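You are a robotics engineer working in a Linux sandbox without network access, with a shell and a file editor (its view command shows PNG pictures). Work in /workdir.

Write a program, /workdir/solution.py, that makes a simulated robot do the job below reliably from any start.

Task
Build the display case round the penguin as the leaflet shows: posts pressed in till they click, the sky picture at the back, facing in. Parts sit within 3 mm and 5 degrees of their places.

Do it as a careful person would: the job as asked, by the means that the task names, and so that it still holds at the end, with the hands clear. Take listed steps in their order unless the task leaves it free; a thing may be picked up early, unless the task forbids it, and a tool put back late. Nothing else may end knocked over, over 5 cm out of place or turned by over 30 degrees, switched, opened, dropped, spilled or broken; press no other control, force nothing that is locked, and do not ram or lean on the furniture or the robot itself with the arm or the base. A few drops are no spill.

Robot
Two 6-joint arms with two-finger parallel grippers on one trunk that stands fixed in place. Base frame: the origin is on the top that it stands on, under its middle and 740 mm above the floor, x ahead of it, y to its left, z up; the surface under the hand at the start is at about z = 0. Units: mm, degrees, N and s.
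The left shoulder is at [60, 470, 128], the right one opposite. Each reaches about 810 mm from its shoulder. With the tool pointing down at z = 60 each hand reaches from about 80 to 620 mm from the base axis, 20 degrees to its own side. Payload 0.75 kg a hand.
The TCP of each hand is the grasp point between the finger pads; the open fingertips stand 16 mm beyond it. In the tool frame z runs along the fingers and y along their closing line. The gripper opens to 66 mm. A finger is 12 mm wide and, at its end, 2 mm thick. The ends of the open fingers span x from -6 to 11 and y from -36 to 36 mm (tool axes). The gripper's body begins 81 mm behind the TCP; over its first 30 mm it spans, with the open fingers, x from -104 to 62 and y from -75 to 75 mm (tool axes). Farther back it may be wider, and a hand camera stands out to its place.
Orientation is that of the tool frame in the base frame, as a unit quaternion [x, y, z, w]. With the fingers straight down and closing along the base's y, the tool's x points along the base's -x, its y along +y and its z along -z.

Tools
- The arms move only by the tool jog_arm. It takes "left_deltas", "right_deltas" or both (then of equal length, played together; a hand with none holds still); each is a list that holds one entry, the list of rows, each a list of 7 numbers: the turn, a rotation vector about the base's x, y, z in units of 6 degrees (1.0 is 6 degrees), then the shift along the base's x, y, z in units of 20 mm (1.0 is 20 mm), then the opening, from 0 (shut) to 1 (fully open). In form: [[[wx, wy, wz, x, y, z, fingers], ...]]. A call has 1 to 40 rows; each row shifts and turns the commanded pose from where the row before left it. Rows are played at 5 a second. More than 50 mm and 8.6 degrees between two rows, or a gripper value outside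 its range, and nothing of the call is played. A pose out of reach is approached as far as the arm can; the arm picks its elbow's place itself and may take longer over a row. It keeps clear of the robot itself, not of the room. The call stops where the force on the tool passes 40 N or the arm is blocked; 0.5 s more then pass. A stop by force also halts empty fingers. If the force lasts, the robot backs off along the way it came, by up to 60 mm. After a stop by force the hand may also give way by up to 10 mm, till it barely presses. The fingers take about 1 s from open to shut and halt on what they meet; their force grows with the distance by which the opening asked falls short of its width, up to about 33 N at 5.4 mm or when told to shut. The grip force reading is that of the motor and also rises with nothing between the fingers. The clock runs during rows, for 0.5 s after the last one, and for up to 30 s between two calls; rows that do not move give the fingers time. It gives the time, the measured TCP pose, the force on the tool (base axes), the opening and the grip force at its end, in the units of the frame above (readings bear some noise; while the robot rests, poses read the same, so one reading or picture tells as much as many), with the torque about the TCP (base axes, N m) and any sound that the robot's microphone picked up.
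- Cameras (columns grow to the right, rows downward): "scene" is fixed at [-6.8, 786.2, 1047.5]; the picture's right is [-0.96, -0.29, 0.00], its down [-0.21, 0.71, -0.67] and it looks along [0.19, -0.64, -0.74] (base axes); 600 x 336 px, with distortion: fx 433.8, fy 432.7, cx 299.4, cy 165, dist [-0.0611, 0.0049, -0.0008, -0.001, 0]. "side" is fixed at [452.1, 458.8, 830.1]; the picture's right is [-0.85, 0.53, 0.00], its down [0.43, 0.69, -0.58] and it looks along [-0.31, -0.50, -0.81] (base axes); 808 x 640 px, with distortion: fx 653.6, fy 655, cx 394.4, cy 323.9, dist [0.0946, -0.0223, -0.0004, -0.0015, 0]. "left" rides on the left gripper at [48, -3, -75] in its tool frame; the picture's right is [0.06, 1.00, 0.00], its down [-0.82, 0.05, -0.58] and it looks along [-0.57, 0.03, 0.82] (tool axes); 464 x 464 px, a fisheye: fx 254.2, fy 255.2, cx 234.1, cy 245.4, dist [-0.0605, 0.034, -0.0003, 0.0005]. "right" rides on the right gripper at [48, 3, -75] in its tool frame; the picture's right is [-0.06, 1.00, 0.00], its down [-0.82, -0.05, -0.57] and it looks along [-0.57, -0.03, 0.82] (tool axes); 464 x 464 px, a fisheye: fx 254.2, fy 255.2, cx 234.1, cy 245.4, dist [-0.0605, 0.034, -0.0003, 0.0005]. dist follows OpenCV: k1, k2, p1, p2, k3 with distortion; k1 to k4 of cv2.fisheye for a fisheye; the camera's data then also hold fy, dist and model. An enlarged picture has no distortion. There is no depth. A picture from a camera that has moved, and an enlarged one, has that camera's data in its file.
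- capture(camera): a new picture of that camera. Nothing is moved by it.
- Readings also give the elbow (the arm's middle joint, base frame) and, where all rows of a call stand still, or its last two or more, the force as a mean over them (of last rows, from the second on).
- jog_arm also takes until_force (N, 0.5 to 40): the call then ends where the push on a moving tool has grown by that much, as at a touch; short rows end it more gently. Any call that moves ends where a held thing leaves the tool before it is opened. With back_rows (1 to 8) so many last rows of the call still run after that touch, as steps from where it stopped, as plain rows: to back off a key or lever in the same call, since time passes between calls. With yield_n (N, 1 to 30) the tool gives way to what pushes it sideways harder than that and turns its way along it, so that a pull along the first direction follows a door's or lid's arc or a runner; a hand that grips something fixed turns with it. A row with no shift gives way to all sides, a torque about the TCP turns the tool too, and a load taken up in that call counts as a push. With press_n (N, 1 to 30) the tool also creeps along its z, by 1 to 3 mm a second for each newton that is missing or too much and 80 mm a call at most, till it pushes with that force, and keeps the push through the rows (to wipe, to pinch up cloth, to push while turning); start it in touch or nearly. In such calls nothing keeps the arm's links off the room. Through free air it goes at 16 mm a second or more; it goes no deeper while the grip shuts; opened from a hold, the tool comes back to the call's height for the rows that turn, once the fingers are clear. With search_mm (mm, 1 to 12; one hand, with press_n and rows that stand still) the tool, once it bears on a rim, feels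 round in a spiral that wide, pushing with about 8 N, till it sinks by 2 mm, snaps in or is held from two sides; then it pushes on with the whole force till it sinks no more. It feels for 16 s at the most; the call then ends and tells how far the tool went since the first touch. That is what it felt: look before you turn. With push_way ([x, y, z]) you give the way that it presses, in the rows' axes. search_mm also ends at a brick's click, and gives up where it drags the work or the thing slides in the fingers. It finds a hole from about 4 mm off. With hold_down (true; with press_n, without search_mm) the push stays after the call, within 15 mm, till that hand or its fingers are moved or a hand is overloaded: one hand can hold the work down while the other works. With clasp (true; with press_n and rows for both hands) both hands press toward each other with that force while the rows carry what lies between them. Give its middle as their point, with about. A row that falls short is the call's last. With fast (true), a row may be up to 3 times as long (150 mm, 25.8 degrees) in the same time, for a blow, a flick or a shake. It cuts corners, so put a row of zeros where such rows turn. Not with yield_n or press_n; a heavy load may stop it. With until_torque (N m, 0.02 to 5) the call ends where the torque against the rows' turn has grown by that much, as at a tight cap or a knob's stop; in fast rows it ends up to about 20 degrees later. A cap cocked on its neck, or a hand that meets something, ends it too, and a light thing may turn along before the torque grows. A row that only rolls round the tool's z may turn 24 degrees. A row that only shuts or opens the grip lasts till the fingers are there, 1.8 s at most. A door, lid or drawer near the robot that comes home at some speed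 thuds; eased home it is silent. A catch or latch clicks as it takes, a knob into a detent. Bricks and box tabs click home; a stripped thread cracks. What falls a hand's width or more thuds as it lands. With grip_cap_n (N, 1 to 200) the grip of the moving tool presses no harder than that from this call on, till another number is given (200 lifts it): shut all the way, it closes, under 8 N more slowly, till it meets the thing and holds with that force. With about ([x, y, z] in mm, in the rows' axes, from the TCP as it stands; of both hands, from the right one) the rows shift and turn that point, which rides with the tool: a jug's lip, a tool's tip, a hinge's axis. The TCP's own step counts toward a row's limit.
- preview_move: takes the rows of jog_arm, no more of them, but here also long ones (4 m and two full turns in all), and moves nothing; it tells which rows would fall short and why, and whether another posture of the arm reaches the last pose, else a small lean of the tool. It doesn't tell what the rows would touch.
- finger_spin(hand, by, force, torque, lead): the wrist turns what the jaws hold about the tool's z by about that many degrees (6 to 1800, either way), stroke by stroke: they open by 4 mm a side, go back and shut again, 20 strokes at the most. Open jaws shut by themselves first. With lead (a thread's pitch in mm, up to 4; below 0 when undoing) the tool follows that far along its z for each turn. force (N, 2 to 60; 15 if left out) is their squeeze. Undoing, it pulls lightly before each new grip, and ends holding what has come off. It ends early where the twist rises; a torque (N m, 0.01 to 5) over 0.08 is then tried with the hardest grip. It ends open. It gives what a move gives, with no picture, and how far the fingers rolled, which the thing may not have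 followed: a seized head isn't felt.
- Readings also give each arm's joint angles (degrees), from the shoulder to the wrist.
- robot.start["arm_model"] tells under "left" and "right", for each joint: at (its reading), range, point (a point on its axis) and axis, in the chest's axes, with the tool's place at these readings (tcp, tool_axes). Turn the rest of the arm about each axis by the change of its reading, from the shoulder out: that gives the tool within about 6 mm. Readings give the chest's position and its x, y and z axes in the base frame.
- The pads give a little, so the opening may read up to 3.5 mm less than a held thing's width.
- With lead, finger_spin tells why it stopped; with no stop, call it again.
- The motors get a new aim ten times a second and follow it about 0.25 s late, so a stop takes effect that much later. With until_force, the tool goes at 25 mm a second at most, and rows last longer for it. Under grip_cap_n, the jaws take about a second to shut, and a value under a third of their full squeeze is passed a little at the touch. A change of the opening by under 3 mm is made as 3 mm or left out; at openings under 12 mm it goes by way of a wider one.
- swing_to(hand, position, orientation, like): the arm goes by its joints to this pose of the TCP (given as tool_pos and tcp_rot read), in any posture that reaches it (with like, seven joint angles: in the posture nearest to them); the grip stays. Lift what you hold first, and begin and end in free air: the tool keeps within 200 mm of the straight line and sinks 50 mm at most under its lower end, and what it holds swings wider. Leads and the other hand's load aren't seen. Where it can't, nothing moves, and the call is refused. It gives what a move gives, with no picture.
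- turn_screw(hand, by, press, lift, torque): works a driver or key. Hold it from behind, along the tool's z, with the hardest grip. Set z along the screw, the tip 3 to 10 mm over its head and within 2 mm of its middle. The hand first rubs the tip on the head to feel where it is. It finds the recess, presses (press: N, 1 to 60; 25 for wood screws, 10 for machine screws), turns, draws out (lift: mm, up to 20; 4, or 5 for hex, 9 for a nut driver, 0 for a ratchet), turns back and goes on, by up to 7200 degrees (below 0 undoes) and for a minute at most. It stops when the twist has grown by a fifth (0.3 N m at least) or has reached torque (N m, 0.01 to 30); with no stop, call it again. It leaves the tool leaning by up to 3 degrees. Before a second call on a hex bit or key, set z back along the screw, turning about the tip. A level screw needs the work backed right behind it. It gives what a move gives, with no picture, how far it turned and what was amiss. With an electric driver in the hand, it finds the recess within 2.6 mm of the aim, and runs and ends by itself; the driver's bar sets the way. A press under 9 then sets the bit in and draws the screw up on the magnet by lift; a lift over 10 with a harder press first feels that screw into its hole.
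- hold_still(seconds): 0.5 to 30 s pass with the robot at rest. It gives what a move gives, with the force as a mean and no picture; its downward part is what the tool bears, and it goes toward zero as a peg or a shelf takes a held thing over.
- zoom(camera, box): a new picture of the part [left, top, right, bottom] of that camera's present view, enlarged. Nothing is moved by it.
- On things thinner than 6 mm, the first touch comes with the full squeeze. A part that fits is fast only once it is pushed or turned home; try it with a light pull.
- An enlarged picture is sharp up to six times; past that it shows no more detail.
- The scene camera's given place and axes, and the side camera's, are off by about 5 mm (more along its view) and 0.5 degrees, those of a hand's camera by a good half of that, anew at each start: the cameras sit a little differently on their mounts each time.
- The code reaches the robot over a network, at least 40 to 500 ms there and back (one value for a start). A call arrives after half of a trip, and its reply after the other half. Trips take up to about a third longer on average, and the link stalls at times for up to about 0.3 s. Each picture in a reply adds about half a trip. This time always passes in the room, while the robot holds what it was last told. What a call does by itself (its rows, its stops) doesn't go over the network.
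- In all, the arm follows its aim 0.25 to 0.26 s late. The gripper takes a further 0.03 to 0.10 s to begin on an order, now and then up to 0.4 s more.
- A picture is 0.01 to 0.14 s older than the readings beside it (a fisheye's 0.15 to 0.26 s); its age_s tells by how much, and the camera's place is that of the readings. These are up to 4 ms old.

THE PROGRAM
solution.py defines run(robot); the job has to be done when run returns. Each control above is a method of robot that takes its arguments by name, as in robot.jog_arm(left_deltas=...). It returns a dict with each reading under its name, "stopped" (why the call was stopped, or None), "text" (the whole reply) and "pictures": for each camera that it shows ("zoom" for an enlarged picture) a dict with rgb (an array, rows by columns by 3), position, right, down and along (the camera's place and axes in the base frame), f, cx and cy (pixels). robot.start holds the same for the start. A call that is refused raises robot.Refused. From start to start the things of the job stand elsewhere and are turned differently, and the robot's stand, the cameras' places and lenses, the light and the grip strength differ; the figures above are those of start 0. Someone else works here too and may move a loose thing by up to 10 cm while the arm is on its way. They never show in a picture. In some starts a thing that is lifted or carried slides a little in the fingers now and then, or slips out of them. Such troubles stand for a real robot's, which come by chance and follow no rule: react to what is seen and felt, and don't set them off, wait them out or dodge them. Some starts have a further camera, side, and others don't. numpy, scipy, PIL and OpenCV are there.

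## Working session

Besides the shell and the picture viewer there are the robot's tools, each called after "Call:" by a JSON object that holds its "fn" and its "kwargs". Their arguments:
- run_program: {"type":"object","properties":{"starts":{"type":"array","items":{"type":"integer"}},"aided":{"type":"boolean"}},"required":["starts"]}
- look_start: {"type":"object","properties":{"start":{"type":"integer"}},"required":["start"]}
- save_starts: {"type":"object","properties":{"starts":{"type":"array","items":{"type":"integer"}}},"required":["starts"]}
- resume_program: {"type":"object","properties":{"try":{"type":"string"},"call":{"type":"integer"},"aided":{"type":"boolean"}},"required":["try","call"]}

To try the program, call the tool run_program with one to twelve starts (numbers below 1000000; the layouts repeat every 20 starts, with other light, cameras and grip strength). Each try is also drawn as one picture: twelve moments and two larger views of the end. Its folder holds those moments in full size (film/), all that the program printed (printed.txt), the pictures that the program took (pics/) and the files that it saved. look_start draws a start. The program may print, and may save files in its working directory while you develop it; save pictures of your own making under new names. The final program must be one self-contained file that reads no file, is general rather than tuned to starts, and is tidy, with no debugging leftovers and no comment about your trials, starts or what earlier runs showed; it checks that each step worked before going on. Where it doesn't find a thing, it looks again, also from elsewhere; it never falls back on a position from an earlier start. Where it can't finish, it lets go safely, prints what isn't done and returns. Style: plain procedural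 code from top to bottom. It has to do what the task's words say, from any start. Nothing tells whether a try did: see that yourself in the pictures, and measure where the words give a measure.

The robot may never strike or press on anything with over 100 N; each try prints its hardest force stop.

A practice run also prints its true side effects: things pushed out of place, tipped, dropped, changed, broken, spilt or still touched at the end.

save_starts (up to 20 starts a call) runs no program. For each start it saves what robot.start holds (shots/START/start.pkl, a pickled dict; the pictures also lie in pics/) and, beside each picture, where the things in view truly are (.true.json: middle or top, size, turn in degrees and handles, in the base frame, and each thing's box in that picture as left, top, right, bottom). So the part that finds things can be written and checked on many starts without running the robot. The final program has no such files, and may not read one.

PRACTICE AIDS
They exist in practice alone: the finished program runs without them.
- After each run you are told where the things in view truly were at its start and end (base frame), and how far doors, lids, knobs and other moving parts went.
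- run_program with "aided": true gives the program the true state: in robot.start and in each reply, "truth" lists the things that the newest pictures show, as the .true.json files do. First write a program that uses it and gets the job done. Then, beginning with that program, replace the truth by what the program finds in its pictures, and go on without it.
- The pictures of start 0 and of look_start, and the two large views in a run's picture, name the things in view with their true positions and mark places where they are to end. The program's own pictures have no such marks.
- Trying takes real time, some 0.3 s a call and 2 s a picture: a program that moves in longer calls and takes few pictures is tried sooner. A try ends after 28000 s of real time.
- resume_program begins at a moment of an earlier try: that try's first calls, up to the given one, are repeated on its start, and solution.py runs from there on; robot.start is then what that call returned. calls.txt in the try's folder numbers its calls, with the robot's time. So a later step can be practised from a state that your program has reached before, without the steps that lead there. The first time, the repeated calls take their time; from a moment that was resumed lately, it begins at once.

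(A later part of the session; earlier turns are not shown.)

Call:
{"fn": "run_program", "kwargs": {"starts": [800,801,802,803,804,805,806,807,808,809,810,811]}}

```text
start 800: the program ran to its end; ended at 775 s after 705 calls; force stops 0; side effects: none; picture: runs/057_start800/film.png
truly, at the start (base frame, mm): sky pane middle [370.0, -215.0, 68.0], turned -90.0 degrees; clear pane middle [310.0, -215.0, 68.0], turned -90.0 degrees; clear pane middle [250.0, -215.0, 68.0], turned -90.0 degrees; clear pane middle [190.0, -215.0, 68.0], turned -90.0 degrees; case lid middle [154.0, 174.0, 22.0], turned 0.0 degrees; grooved corner post middle [355.0, 290.0, 75.0], turned -90.0 degrees; grooved corner post middle [355.0, 235.0, 75.0], turned -90.0 degrees; grooved corner post middle [355.0, 180.0, 75.0], turned -90.0 degrees; grooved corner post middle [355.0, 125.0, 75.0], turned -90.0 degrees; penguin plinth middle [275.0, 0.0, 54.0], turned -90.0 degrees; blue work board middle [295.0, 0.0, 16.0], turned -90.0 degrees; display case leaflet middle [577.0, 21.0, 133.0], turned -92.0 degrees
truly, at the end (base frame, mm): sky pane middle [326.0, -1.0, 86.0], turned -90.0 degrees; clear pane middle [275.0, -52.0, 86.0], turned 180.0 degrees; clear pane middle [223.0, 0.0, 86.0], turned -90.0 degrees; clear pane middle [275.0, 52.0, 86.0], turned 0.0 degrees; case lid middle [275.0, -1.0, 154.0], turned 0.0 degrees; grooved corner post middle [327.0, -52.0, 83.0], turned -89.0 degrees; grooved corner post middle [223.0, -52.0, 83.0], turned -89.0 degrees; grooved corner post middle [223.0, 52.0, 83.0], turned -90.0 degrees; grooved corner post middle [327.0, 52.0, 83.0], turned -90.0 degrees; penguin plinth middle [275.0, 0.0, 54.0],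 turned -90.0 degrees; blue work board middle [295.0, 0.0, 16.0], turned -90.0 degrees; display case leaflet middle [577.0, 21.0, 133.0], turned -92.0 degrees; clay doughnut middle [240.0, 580.0, 9.0], turned 90.0 degrees
The display case is built.

start 801: the program ran to its end; ended at 820 s after 709 calls; force stops 0; side effects: none; picture: runs/057_start801/film.png
truly, at the start (base frame, mm): sky pane middle [420.0, -165.0, 68.0], turned -90.0 degrees; clear pane middle [360.0, -165.0, 68.0], turned -90.0 degrees; clear pane middle [300.0, -165.0, 68.0], turned -90.0 degrees; clear pane middle [240.0, -165.0, 68.0], turned -90.0 degrees; case lid middle [256.0, 329.0, 22.0], turned -93.0 degrees; grooved corner post middle [405.0, 340.0, 75.0], turned -90.0 degrees; grooved corner post middle [405.0, 285.0, 75.0], turned -90.0 degrees; grooved corner post middle [405.0, 230.0, 75.0], turned -90.0 degrees; grooved corner post middle [405.0, 175.0, 75.0], turned -90.0 degrees; penguin plinth middle [325.0, 50.0, 54.0], turned -90.0 degrees; blue work board middle [345.0, 50.0, 16.0], turned -90.0 degrees; display case leaflet middle [634.0, -27.0, 133.0], turned -90.0 degrees
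truly, at the end (base frame, mm): sky pane middle [376.0, 51.0, 86.0], turned -90.0 degrees; clear pane middle [325.0, -1.0, 86.0], turned 180.0 degrees; clear pane middle [272.0, 51.0, 86.0], turned -90.0 degrees; clear pane middle [325.0, 103.0, 86.0], turned 0.0 degrees; case lid middle [325.0, 50.0, 154.0], turned -90.0 degrees; grooved corner post middle [376.0, -1.0, 83.0], turned -90.0 degrees; grooved corner post middle [272.0, -1.0, 83.0], turned -90.0 degrees; grooved corner post middle [272.0, 103.0, 83.0], turned -90.0 degrees; grooved corner post middle [376.0, 103.0, 83.0], turned -90.0 degrees; penguin plinth middle [324.0, 51.0, 54.0], turned -90.0 degrees; blue work board middle [345.0, 50.0, 16.0], turned -90.0 degrees; display case leaflet middle [634.0, -27.0, 133.0], turned -90.0 degrees; clay doughnut middle [290.0, 630.0, 9.0], turned 90.0 degrees
truly, parts that move: pink mailer right inner wall turns from 90 (shut) to 0 (open) degrees: 0 at the start, 0 to 0 on the way, 0 at the end; pink mailer right wall top turns from 90 (shut) to 0 (open) degrees: 0 at the start, 0 to 0 on the way, 0 at the end
The display case is built.

start 802: the program ran to its end; ended at 1069 s after 861 calls; force stops 0; side effects: none; picture: runs/057_start802/film.png
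truly, at the start (base frame, mm): sky pane middle [370.0, -215.0, 68.0], turned -90.0 degrees; clear pane middle [310.0, -215.0, 68.0], turned -90.0 degrees; clear pane middle [250.0, -215.0, 68.0], turned -90.0 degrees; clear pane middle [190.0, -215.0, 68.0], turned -90.0 degrees; case lid middle [248.0, 233.0, 22.0], turned 88.0 degrees; grooved corner post middle [355.0, 290.0, 75.0], turned -90.0 degrees; grooved corner post middle [355.0, 235.0, 75.0], turned -90.0 degrees; grooved corner post middle [355.0, 180.0, 75.0], turned -90.0 degrees; grooved corner post middle [355.0, 125.0, 75.0], turned -90.0 degrees; penguin plinth middle [275.0, 0.0, 54.0], turned -90.0 degrees; blue work board middle [295.0, 0.0, 16.0], turned -90.0 degrees; display case leaflet middle [574.0, -41.0, 133.0], turned -87.0 degrees
truly, at the end (base frame, mm): sky pane middle [325.0, 2.0, 86.0], turned -90.0 degrees; clear pane middle [274.0, -49.0, 86.0], turned -180.0 degrees; clear pane middle [221.0, 3.0, 86.0], turned -90.0 degrees; clear pane middle [273.0, 54.0, 86.0], turned 0.0 degrees; case lid middle [272.0, 2.0, 154.0], turned 90.0 degrees; grooved corner post middle [325.0, -49.0, 83.0], turned -89.0 degrees; grooved corner post middle [221.0, -50.0, 83.0], turned -89.0 degrees; grooved corner post middle [221.0, 54.0, 83.0], turned -90.0 degrees; grooved corner post middle [325.0, 55.0, 83.0], turned -89.0 degrees; penguin plinth middle [273.0, 2.0, 54.0], turned -90.0 degrees; blue work board middle [295.0, 0.0, 16.0], turned -90.0 degrees; display case leaflet middle [574.0, -41.0, 133.0], turned -87.0 degrees; clay doughnut middle [240.0, 580.0, 9.0], turned 90.0 degrees
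The display case is built.

start 803: the program ran to its end; ended at 906 s after 710 calls; force stops 0; side effects: none; picture: runs/057_start803/film.png
truly, at the start (base frame, mm): sky pane middle [370.0, -215.0, 68.0], turned -90.0 degrees; clear pane middle [310.0, -215.0, 68.0], turned -90.0 degrees; clear pane middle [250.0, -215.0, 68.0], turned -90.0 degrees; clear pane middle [190.0, -215.0, 68.0], turned -90.0 degrees; case lid middle [152.0, 248.0, 22.0], turned 100.0 degrees; grooved corner post middle [355.0, 290.0, 75.0], turned -90.0 degrees; grooved corner post middle [355.0, 235.0, 75.0], turned -90.0 degrees; grooved corner post middle [355.0, 180.0, 75.0], turned -90.0 degrees; grooved corner post middle [355.0, 125.0, 75.0], turned -90.0 degrees; penguin plinth middle [275.0, 0.0, 54.0], turned -90.0 degrees; blue work board middle [295.0, 0.0, 16.0], turned -90.0 degrees; display case leaflet middle [580.0, 15.0, 133.0], turned -87.0 degrees
truly, at the end (base frame, mm): sky pane middle [325.0, 2.0, 86.0], turned -91.0 degrees; clear pane middle [273.0, -50.0, 86.0], turned 179.0 degrees; clear pane middle [221.0, 3.0, 86.0], turned -91.0 degrees; clear pane middle [274.0, 54.0, 86.0], turned -1.0 degrees; case lid middle [274.0, 1.0, 154.0], turned 89.0 degrees; grooved corner post middle [325.0, -51.0, 83.0], turned -90.0 degrees; grooved corner post middle [221.0, -49.0, 83.0], turned -90.0 degrees; grooved corner post middle [222.0, 55.0, 83.0], turned -91.0 degrees; grooved corner post middle [326.0, 53.0, 83.0], turned -91.0 degrees; penguin plinth middle [274.0, 2.0, 54.0], turned -91.0 degrees; blue work board middle [295.0, 0.0, 16.0], turned -90.0 degrees; display case leaflet middle [580.0, 15.0, 133.0], turned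 -87.0 degrees; clay doughnut middle [240.0, 580.0, 9.0], turned 90.0 degrees
truly, parts that move: pink mailer right inner wall turns from 90 (shut) to 0 (open) degrees: 0 at the start, 0 to 0 on the way, 0 at the end
The display case is built.

start 804: the program ran to its end; ended at 816 s after 720 calls; force stops 0; side effects: none; picture: runs/057_start804/film.png
truly, at the start (base frame, mm): sky pane middle [370.0, -215.0, 68.0], turned -90.0 degrees; clear pane middle [310.0, -215.0, 68.0], turned -90.0 degrees; clear pane middle [250.0, -215.0, 68.0], turned -90.0 degrees; clear pane middle [190.0, -215.0, 68.0], turned -90.0 degrees; case lid middle [247.0, 302.0, 22.0], turned 169.0 degrees; grooved corner post middle [355.0, 290.0, 75.0], turned -90.0 degrees; grooved corner post middle [355.0, 235.0, 75.0], turned -90.0 degrees; grooved corner post middle [355.0, 180.0, 75.0], turned -90.0 degrees; grooved corner post middle [355.0, 125.0, 75.0], turned -90.0 degrees; penguin plinth middle [275.0, 0.0, 54.0], turned -90.0 degrees; blue work board middle [295.0, 0.0, 16.0], turned -90.0 degrees; display case leaflet middle [582.0, 33.0, 133.0], turned -90.0 degrees
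truly, at the end (base frame, mm): sky pane middle [327.0, 1.0, 86.0], turned -90.0 degrees; clear pane middle [275.0, -51.0, 86.0], turned 180.0 degrees; clear pane middle [223.0, 1.0, 86.0], turned -90.0 degrees; clear pane middle [274.0, 52.0, 86.0], turned 0.0 degrees; case lid middle [275.0, 0.0, 154.0], turned 180.0 degrees; grooved corner post middle [326.0, -51.0, 83.0], turned -90.0 degrees; grooved corner post middle [222.0, -51.0, 83.0], turned -90.0 degrees; grooved corner post middle [223.0, 53.0, 83.0], turned -91.0 degrees; grooved corner post middle [327.0, 53.0, 83.0], turned -90.0 degrees; penguin plinth middle [275.0, 1.0, 54.0], turned -90.0 degrees; blue work board middle [295.0, 0.0, 16.0], turned -90.0 degrees; display case leaflet middle [582.0, 33.0, 133.0], turned -90.0 degrees; clay doughnut middle [240.0, 580.0, 9.0], turned 90.0 degrees
truly, parts that move: pink mailer right inner wall turns from 90 (shut) to 0 (open) degrees: 0 at the start, 0 to 0 on the way, 0 at the end; pink mailer right wall top turns from 90 (shut) to 0 (open) degrees: 0 at the start, 0 to 0 on the way, 0 at the end
The display case is built.

start 805: the program ran to its end; ended at 863 s after 715 calls; force stops 0; side effects: none; picture: runs/057_start805/film.png
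truly, at the start (base frame, mm): sky pane middle [420.0, -165.0, 68.0], turned -90.0 degrees; clear pane middle [360.0, -165.0, 68.0], turned -90.0 degrees; clear pane middle [300.0, -165.0, 68.0], turned -90.0 degrees; clear pane middle [240.0, -165.0, 68.0], turned -90.0 degrees; case lid middle [221.0, 277.0, 22.0], turned -37.0 degrees; grooved corner post middle [405.0, 340.0, 75.0], turned -90.0 degrees; grooved corner post middle [405.0, 285.0, 75.0], turned -90.0 degrees; grooved corner post middle [405.0, 230.0, 75.0], turned -90.0 degrees; grooved corner post middle [405.0, 175.0, 75.0], turned -90.0 degrees; penguin plinth middle [325.0, 50.0, 54.0], turned -90.0 degrees; blue work board middle [345.0, 50.0, 16.0], turned -90.0 degrees; display case leaflet middle [621.0, -8.0, 133.0], turned -93.0 degrees
truly, at the end (base frame, mm): sky pane middle [377.0, 50.0, 86.0], turned -90.0 degrees; clear pane middle [325.0, -1.0, 86.0], turned 179.0 degrees; clear pane middle [273.0, 52.0, 86.0], turned -90.0 degrees; clear pane middle [326.0, 103.0, 86.0], turned -1.0 degrees; case lid middle [325.0, 50.0, 154.0], turned 0.0 degrees; grooved corner post middle [377.0, -1.0, 83.0], turned -90.0 degrees; grooved corner post middle [273.0, -1.0, 83.0], turned -90.0 degrees; grooved corner post middle [273.0, 103.0, 83.0], turned -90.0 degrees; grooved corner post middle [377.0, 103.0, 83.0], turned -90.0 degrees; penguin plinth middle [325.0, 51.0, 54.0], turned -90.0 degrees; blue work board middle [345.0, 50.0, 16.0], turned -90.0 degrees; display case leaflet middle [621.0, -8.0, 133.0], turned -93.0 degrees; clay doughnut middle [290.0, 630.0, 9.0], turned 90.0 degrees
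The display case is built.

start 806: the program ran to its end; ended at 767 s after 713 calls; force stops 0; side effects: none; picture: runs/057_start806/film.png
truly, at the start (base frame, mm): sky pane middle [370.0, -215.0, 68.0], turned -90.0 degrees; clear pane middle [310.0, -215.0, 68.0], turned -90.0 degrees; clear pane middle [250.0, -215.0, 68.0], turned -90.0 degrees; clear pane middle [190.0, -215.0, 68.0], turned -90.0 degrees; case lid middle [147.0, 248.0, 22.0], turned -118.0 degrees; grooved corner post middle [355.0, 290.0, 75.0], turned -90.0 degrees; grooved corner post middle [355.0, 235.0, 75.0], turned -90.0 degrees; grooved corner post middle [355.0, 180.0, 75.0], turned -90.0 degrees; grooved corner post middle [355.0, 125.0, 75.0], turned -90.0 degrees; penguin plinth middle [275.0, 0.0, 54.0], turned -90.0 degrees; blue work board middle [295.0, 0.0, 16.0], turned -90.0 degrees; display case leaflet middle [564.0, 66.0, 133.0], turned -90.0 degrees
truly, at the end (base frame, mm): sky pane middle [327.0, 1.0, 86.0], turned -90.0 degrees; clear pane middle [274.0, -51.0, 86.0], turned 180.0 degrees; clear pane middle [223.0, 1.0, 86.0], turned -90.0 degrees; clear pane middle [274.0, 53.0, 86.0], turned 0.0 degrees; case lid middle [275.0, 0.0, 154.0], turned -90.0 degrees; grooved corner post middle [327.0, -51.0, 83.0], turned -89.0 degrees; grooved corner post middle [223.0, -51.0, 83.0], turned -90.0 degrees; grooved corner post middle [223.0, 53.0, 83.0], turned -90.0 degrees; grooved corner post middle [327.0, 53.0, 83.0], turned -90.0 degrees; penguin plinth middle [275.0, 1.0, 54.0], turned -90.0 degrees; blue work board middle [295.0, 0.0, 16.0], turned -90.0 degrees; display case leaflet middle [564.0, 66.0, 133.0], turned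 -90.0 degrees; clay doughnut middle [240.0, 580.0, 9.0], turned 90.0 degrees
truly, parts that move: pink mailer right inner wall turns from 90 (shut) to 0 (open) degrees: 0 at the start, 0 to 0 on the way, 0 at the end
The display case is built.

start 807: the program ran to its end; ended at 812 s after 706 calls; force stops 0; side effects: none; picture: runs/057_start807/film.png
truly, at the start (base frame, mm): sky pane middle [420.0, -265.0, 68.0], turned -90.0 degrees; clear pane middle [360.0, -265.0, 68.0], turned -90.0 degrees; clear pane middle [300.0, -265.0, 68.0], turned -90.0 degrees; clear pane middle [240.0, -265.0, 68.0], turned -90.0 degrees; case lid middle [263.0, 218.0, 22.0], turned 65.0 degrees; grooved corner post middle [405.0, 240.0, 75.0], turned -90.0 degrees; grooved corner post middle [405.0, 185.0, 75.0], turned -90.0 degrees; grooved corner post middle [405.0, 130.0, 75.0], turned -90.0 degrees; grooved corner post middle [405.0, 75.0, 75.0], turned -90.0 degrees; penguin plinth middle [325.0, -50.0, 54.0], turned -90.0 degrees; blue work board middle [345.0, -50.0, 16.0], turned -90.0 degrees; display case leaflet middle [628.0, 2.0, 133.0], turned -91.0 degrees; clay doughnut middle [290.0, 530.0, 9.0], turned 90.0 degrees
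truly, at the end (base frame, mm): sky pane middle [376.0, -49.0, 86.0], turned -90.0 degrees; clear pane middle [324.0, -101.0, 86.0], turned 180.0 degrees; clear pane middle [271.0, -49.0, 86.0], turned -90.0 degrees; clear pane middle [324.0, 3.0, 86.0], turned -180.0 degrees; case lid middle [324.0, -50.0, 154.0], turned 90.0 degrees; grooved corner post middle [376.0, -101.0, 83.0], turned -89.0 degrees; grooved corner post middle [272.0, -101.0, 83.0], turned -90.0 degrees; grooved corner post middle [272.0, 3.0, 83.0], turned -89.0 degrees; grooved corner post middle [376.0, 3.0, 83.0], turned -89.0 degrees; penguin plinth middle [324.0, -49.0, 54.0], turned -90.0 degrees; blue work board middle [345.0, -50.0, 16.0], turned -90.0 degrees; display case leaflet middle [628.0, 2.0, 133.0], turned -91.0 degrees; clay doughnut middle [290.0, 530.0, 9.0], turned 90.0 degrees
truly, parts that move: pink mailer right inner wall turns from 90 (shut) to 0 (open) degrees: 0 at the start, 0 to 0 on the way, 0 at the end
The display case is built.

start 808: the program ran to its end; ended at 791 s after 730 calls; force stops 0; side effects: none; picture: runs/057_start808/film.png
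truly, at the start (base frame, mm): sky pane middle [370.0, -165.0, 68.0], turned -90.0 degrees; clear pane middle [310.0, -165.0, 68.0], turned -90.0 degrees; clear pane middle [250.0, -165.0, 68.0], turned -90.0 degrees; clear pane middle [190.0, -165.0, 68.0], turned -90.0 degrees; case lid middle [228.0, 353.0, 22.0], turned 89.0 degrees; grooved corner post middle [355.0, 340.0, 75.0], turned -90.0 degrees; grooved corner post middle [355.0, 285.0, 75.0], turned -90.0 degrees; grooved corner post middle [355.0, 230.0, 75.0], turned -90.0 degrees; grooved corner post middle [355.0, 175.0, 75.0], turned -90.0 degrees; penguin plinth middle [275.0, 50.0, 54.0], turned -90.0 degrees; blue work board middle [295.0, 50.0, 16.0], turned -90.0 degrees; display case leaflet middle [576.0, 70.0, 133.0], turned -89.0 degrees
truly, at the end (base frame, mm): sky pane middle [327.0, 51.0, 86.0], turned -90.0 degrees; clear pane middle [276.0, -2.0, 86.0], turned -180.0 degrees; clear pane middle [223.0, 50.0, 86.0], turned -89.0 degrees; clear pane middle [275.0, 103.0, 86.0], turned 0.0 degrees; case lid middle [276.0, 50.0, 154.0], turned 90.0 degrees; grooved corner post middle [328.0, -1.0, 83.0], turned -89.0 degrees; grooved corner post middle [224.0, -2.0, 83.0], turned -90.0 degrees; grooved corner post middle [223.0, 102.0, 83.0], turned -90.0 degrees; grooved corner post middle [327.0, 103.0, 83.0], turned -89.0 degrees; penguin plinth middle [276.0, 50.0, 54.0], turned -90.0 degrees; blue work board middle [295.0, 50.0, 16.0], turned -90.0 degrees; display case leaflet middle [576.0, 70.0, 133.0], turned -89.0 degrees; clay doughnut middle [240.0, 630.0, 9.0], turned 90.0 degrees
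truly, parts that move: pink mailer right inner wall turns from 90 (shut) to 0 (open) degrees: 0 at the start, 0 to 0 on the way, 0 at the end; pink mailer right wall top turns from 90 (shut) to 0 (open) degrees: 0 at the start, 0 to 0 on the way, 0 at the end; pink mailer right lid wing turns from 90 (shut) to 0 (open) degrees: 0 at the start, 0 to 0 on the way, 0 at the end
The display case is built.

start 809: the program ran to its end; ended at 782 s after 715 calls; force stops 0; side effects: none; picture: runs/057_start809/film.png
truly, at the start (base frame, mm): sky pane middle [370.0, -215.0, 68.0], turned -90.0 degrees; clear pane middle [310.0, -215.0, 68.0], turned -90.0 degrees; clear pane middle [250.0, -215.0, 68.0], turned -90.0 degrees; clear pane middle [190.0, -215.0, 68.0], turned -90.0 degrees; case lid middle [137.0, 234.0, 21.0], turned 140.0 degrees; grooved corner post middle [355.0, 290.0, 75.0], turned -90.0 degrees; grooved corner post middle [355.0, 235.0, 75.0], turned -90.0 degrees; grooved corner post middle [355.0, 180.0, 75.0], turned -90.0 degrees; grooved corner post middle [355.0, 125.0, 75.0], turned -90.0 degrees; penguin plinth middle [275.0, 0.0, 54.0], turned -90.0 degrees; blue work board middle [295.0, 0.0, 16.0], turned -90.0 degrees; display case leaflet middle [571.0, 7.0, 133.0], turned -89.0 degrees
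truly, at the end (base frame, mm): sky pane middle [323.0, 4.0, 86.0], turned -88.0 degrees; clear pane middle [273.0, -49.0, 86.0], turned -177.0 degrees; clear pane middle [220.0, 0.0, 86.0], turned -88.0 degrees; clear pane middle [269.0, 55.0, 86.0], turned 2.0 degrees; case lid middle [272.0, 2.0, 154.0], turned 93.0 degrees; grooved corner post middle [326.0, -47.0, 83.0], turned -87.0 degrees; grooved corner post middle [222.0, -52.0, 83.0], turned -87.0 degrees; grooved corner post middle [217.0, 52.0, 83.0], turned -88.0 degrees; grooved corner post middle [321.0, 57.0, 83.0], turned -87.0 degrees; penguin plinth middle [271.0, 2.0, 54.0], turned -88.0 degrees; blue work board middle [295.0, 0.0, 16.0], turned -90.0 degrees; display case leaflet middle [571.0, 7.0, 133.0], turned -89.0 degrees; clay doughnut middle [240.0, 580.0, 9.0], turned 90.0 degrees
truly, parts that move: pink mailer right inner wall turns from 90 (shut) to 0 (open) degrees: 0 at the start, 0 to 0 on the way, 0 at the end
The display case is built.

start 810: the program ran to its end; ended at 1029 s after 722 calls; force stops 0; side effects: none; picture: runs/057_start810/film.png
truly, at the start (base frame, mm): sky pane middle [420.0, -165.0, 68.0], turned -90.0 degrees; clear pane middle [360.0, -165.0, 68.0], turned -90.0 degrees; clear pane middle [300.0, -165.0, 68.0], turned -90.0 degrees; clear pane middle [240.0, -165.0, 68.0], turned -90.0 degrees; case lid middle [237.0, 310.0, 22.0], turned 174.0 degrees; grooved corner post middle [405.0, 340.0, 75.0], turned -90.0 degrees; grooved corner post middle [405.0, 285.0, 75.0], turned -90.0 degrees; grooved corner post middle [405.0, 230.0, 75.0], turned -90.0 degrees; grooved corner post middle [405.0, 175.0, 75.0],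 turned -90.0 degrees; penguin plinth middle [325.0, 50.0, 54.0], turned -90.0 degrees; blue work board middle [345.0, 50.0, 16.0], turned -90.0 degrees; display case leaflet middle [612.0, 50.0, 133.0], turned -89.0 degrees; clay doughnut middle [290.0, 630.0, 9.0], turned 90.0 degrees
truly, at the end (base frame, mm): sky pane middle [376.0, 51.0, 86.0], turned -90.0 degrees; clear pane middle [325.0, -1.0, 86.0], turned -180.0 degrees; clear pane middle [272.0, 51.0, 86.0], turned -90.0 degrees; clear pane middle [325.0, 102.0, 86.0], turned 0.0 degrees; case lid middle [325.0, 50.0, 154.0], turned 180.0 degrees; grooved corner post middle [376.0, -2.0, 83.0], turned -90.0 degrees; grooved corner post middle [272.0, -1.0, 83.0], turned -90.0 degrees; grooved corner post middle [273.0, 103.0, 83.0], turned -90.0 degrees; grooved corner post middle [377.0, 102.0, 83.0], turned -90.0 degrees; penguin plinth middle [324.0, 51.0, 54.0], turned -90.0 degrees; blue work board middle [345.0, 50.0, 16.0], turned -90.0 degrees; display case leaflet middle [612.0, 50.0, 133.0], turned -89.0 degrees; clay doughnut middle [290.0, 630.0, 9.0], turned 90.0 degrees
truly, parts that move: pink mailer right inner wall turns from 90 (shut) to 0 (open) degrees: 0 at the start, 0 to 0 on the way, 0 at the end
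The display case is built.

start 811: the program ran to its end; ended at 736 s after 695 calls; force stops 0; side effects: none; picture: runs/057_start811/film.png
truly, at the start (base frame, mm): sky pane middle [420.0, -165.0, 68.0], turned -90.0 degrees; clear pane middle [360.0, -165.0, 68.0], turned -90.0 degrees; clear pane middle [300.0, -165.0, 68.0], turned -90.0 degrees; clear pane middle [240.0, -165.0, 68.0], turned -90.0 degrees; case lid middle [247.0, 271.0, 22.0], turned -17.0 degrees; grooved corner post middle [405.0, 340.0, 75.0], turned -90.0 degrees; grooved corner post middle [405.0, 285.0, 75.0], turned -90.0 degrees; grooved corner post middle [405.0, 230.0, 75.0], turned -90.0 degrees; grooved corner post middle [405.0, 175.0, 75.0], turned -90.0 degrees; penguin plinth middle [325.0, 50.0, 54.0], turned -90.0 degrees; blue work board middle [345.0, 50.0, 16.0], turned -90.0 degrees; display case leaflet middle [628.0, -31.0, 133.0], turned -94.0 degrees
truly, at the end (base frame, mm): sky pane middle [376.0, 51.0, 86.0], turned -90.0 degrees; clear pane middle [325.0, -1.0, 86.0], turned 180.0 degrees; clear pane middle [273.0, 50.0, 86.0], turned -90.0 degrees; clear pane middle [325.0, 102.0, 86.0], turned 0.0 degrees; case lid middle [325.0, 50.0, 154.0], turned 0.0 degrees; grooved corner post middle [377.0, -2.0, 83.0], turned -89.0 degrees; grooved corner post middle [273.0, -1.0, 83.0], turned -90.0 degrees; grooved corner post middle [273.0, 103.0, 83.0], turned -91.0 degrees; grooved corner post middle [377.0, 102.0, 83.0], turned -90.0 degrees; penguin plinth middle [325.0, 50.0, 54.0], turned -90.0 degrees; blue work board middle [345.0, 50.0, 16.0], turned -90.0 degrees; display case leaflet middle [628.0, -31.0, 133.0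], turned -94.0 degrees; clay doughnut middle [290.0, 630.0, 9.0], turned 90.0 degrees
The display case is built.
```

```bash
cd /workdir; md5sum solution.py src/old10/solution_final.py runs/057_start800/solution.py; ls runs | tail -13; ls runs/057_start802; head -5 runs/057_start802/calls.txt | cut -c1-250; for r in runs/057*; do echo "${r##*start} $(cat $r/printed.txt) | snaps $(grep -c snap $r/calls.txt) thuds $(grep -c thud $r/calls.txt) left-tool $(grep -c 'left the tool' $r/calls.txt) stopped $(grep -ci 'stopped' $r/calls.txt)"; done
python3 - <<'E'
import numpy as np
# true end places as reported by run 057: plinth (x,y,yaw), sky, right, front, left pane, lid, four posts
R={800:[(275,0,-90),(326,-1,-90),(275,-52,180),(223,0,-90),(275,52,0),(275,-1,0),(327,-52,-89),(223,-52,-89),(223,52,-90),(327,52,-90)],
801:[(324,51,-90),(376,51,-90),(325,-1,180),(272,51,-90),(325,103,0),(325,50,-90),(376,-1,-90),(272,-1,-90),(272,103,-90),(376,103,-90)],
802:[(273,2,-90),(325,2,-90),(274,-49,-180),(221,3,-90),(273,54,0),(272,2,90),(325,-49,-89),(221,-50,-89),(221,54,-90),(325,55,-89)],
803:[(274,2,-91),(325,2,-91),(273,-50,179),(221,3,-91),(274,54,-1),(274,1,89),(325,-51,-90),(221,-49,-90),(222,55,-91),(326,53,-91)],
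804:[(275,1,-90),(327,1,-90),(275,-51,180),(223,1,-90),(274,52,0),(275,0,180),(326,-51,-90),(222,-51,-90),(223,53,-91),(327,53,-90)],
805:[(325,51,-90),(377,50,-90),(325,-1,179),(273,52,-90),(326,103,-1),(325,50,0),(377,-1,-90),(273,-1,-90),(273,103,-90),(377,103,-90)],
806:[(275,1,-90),(327,1,-90),(274,-51,180),(223,1,-90),(274,53,0),(275,0,-90),(327,-51,-89),(223,-51,-90),(223,53,-90),(327,53,-90)],
807:[(324,-49,-90),(376,-49,-90),(324,-101,180),(271,-49,-90),(324,3,-180),(324,-50,90),(376,-101,-89),(272,-101,-90),(272,3,-89),(376,3,-89)],
808:[(276,50,-90),(327,51,-90),(276,-2,-180),(223,50,-89),(275,103,0),(276,50,90),(328,-1,-89),(224,-2,-90),(223,102,-90),(327,103,-89)],
809:[(271,2,-88),(323,4,-88),(273,-49,-177),(220,0,-88),(269,55,2),(272,2,93),(326,-47,-87),(222,-52,-87),(217,52,-88),(321,57,-87)],
810:[(324,51,-90),(376,51,-90),(325,-1,-180),(272,51,-90),(325,102,0),(325,50,180),(376,-2,-90),(272,-1,-90),(273,103,-90),(377,102,-90)],
811:[(325,50,-90),(376,51,-90),(325,-1,180),(273,50,-90),(325,102,0),(325,50,0),(377,-2,-89),(273,-1,-90),(273,103,-91),(377,102,-90)]}
G=np.array([(52,0),(0,-52),(-52,0),(0,52),(0,0),(52,-52),(-52,-52),(-52,52),(52,52)])
for s,r in R.items():
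    r=np.array(r,float); a=np.radians(r[0,2]+90); M=np.array([[np.cos(a),-np.sin(a)],[np.sin(a),np.cos(a)]])
    print(s,'worst offset %.1f mm, worst turn %.0f deg'%(np.linalg.norm((r[1:,:2]-r[0,:2])@M-G,axis=1).max(),np.abs((r[1:,2]-r[0,2]+45)%90-45).max()))
E
```

```text
a82f39f7406f2e5eda971dc3e78de963  solution.py
a82f39f7406f2e5eda971dc3e78de963  src/old10/solution_final.py
a82f39f7406f2e5eda971dc3e78de963  runs/057_start800/solution.py
056_start738
057_start800
057_start801
057_start802
057_start803
057_start804
057_start805
057_start806
057_start807
057_start808
057_start809
057_start810
057_start811
calls.txt
film
film.png
pics
printed.txt
solution.py
1 1.2 s jog_arm
2 1.4 s capture
3 1.8 s capture
4 5.3 s jog_arm
5 5.5 s capture
800 The display case is built. | snaps 0 thuds 0 left-tool 0 stopped 0
801 The display case is built. | snaps 0 thuds 0 left-tool 0 stopped 0
802 The display case is built. | snaps 0 thuds 0 left-tool 0 stopped 0
803 The display case is built. | snaps 0 thuds 0 left-tool 0 stopped 0
804 The display case is built. | snaps 0 thuds 0 left-tool 0 stopped 0
805 The display case is built. | snaps 0 thuds 0 left-tool 0 stopped 0
806 The display case is built. | snaps 0 thuds 0 left-tool 0 stopped 0
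807 The display case is built. | snaps 0 thuds 0 left-tool 0 stopped 0
808 The display case is built. | snaps 0 thuds 0 left-tool 0 stopped 0
809 The display case is built. | snaps 0 thuds 0 left-tool 0 stopped 0
810 The display case is built. | snaps 0 thuds 0 left-tool 0 stopped 0
811 The display case is built. | snaps 0 thuds 0 left-tool 0 stopped 0
800 worst offset 1.4 mm, worst turn 1 deg
801 worst offset 1.4 mm, worst turn 0 deg
802 worst offset 1.4 mm, worst turn 1 deg
803 worst offset 1.3 mm, worst turn 1 deg
804 worst offset 1.4 mm, worst turn 1 deg
805 worst offset 1.0 mm, worst turn 1 deg
806 worst offset 1.0 mm, worst turn 1 deg
807 worst offset 1.0 mm, worst turn 1 deg
808 worst offset 1.4 mm, worst turn 1 deg
809 worst offset 1.7 mm, worst turn 1 deg
810 worst offset 1.4 mm, worst turn 0 deg
811 worst offset 1.4 mm, worst turn 1 deg
```

View /workdir/runs/057_start802/film.png

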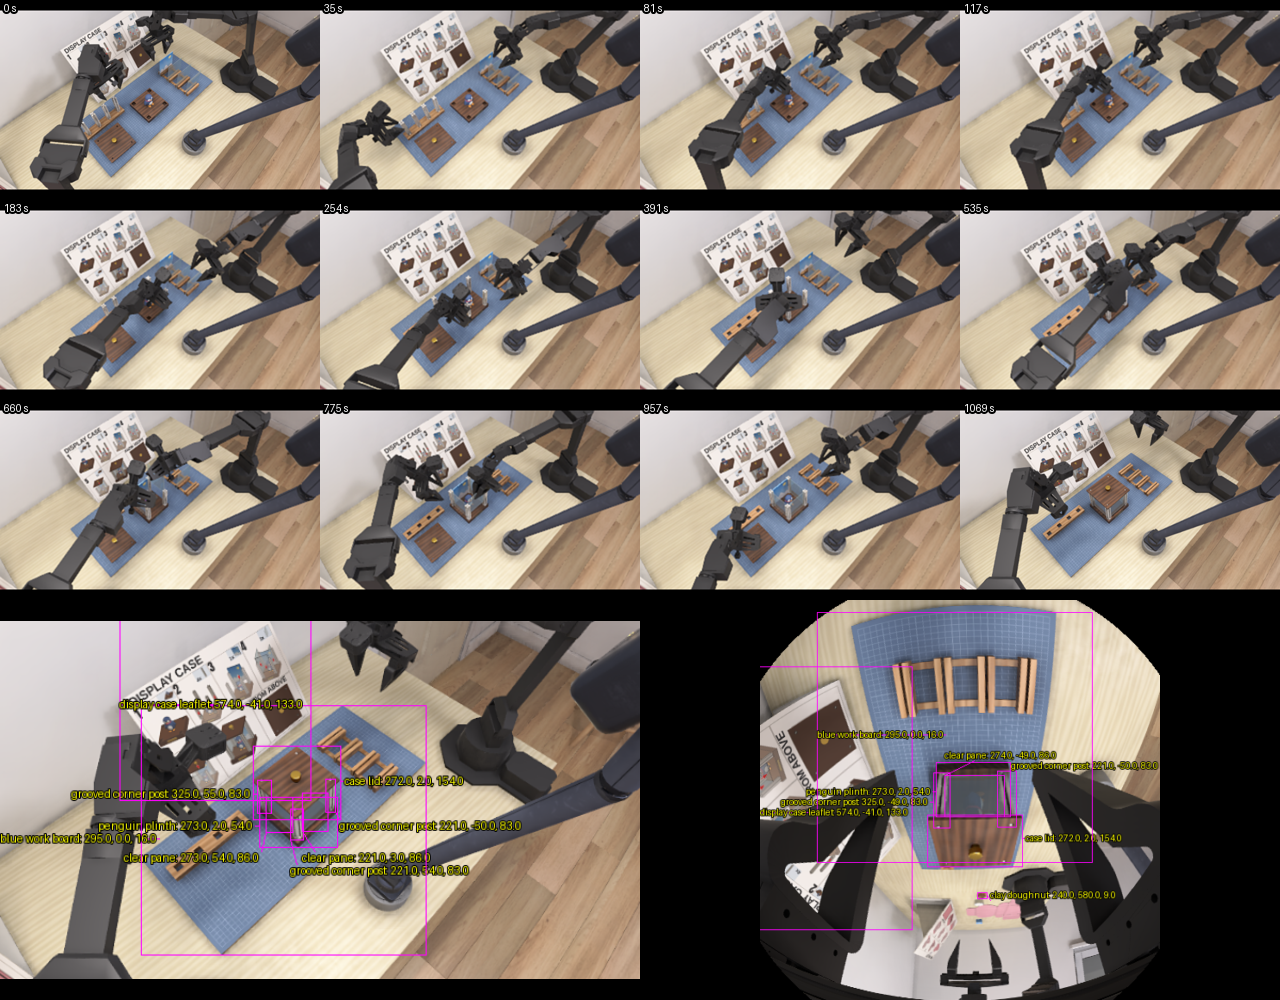

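```bash
cd /workdir && md5sum solution.py && python3 -m py_compile solution.py && echo compiles && wc -l solution.py && grep -nE "open\(|imwrite|imread|pickle|truth|np\.(save|load)" solution.py | head
```

```text
a82f39f7406f2e5eda971dc3e78de963  solution.py
compiles
1696 solution.py
```

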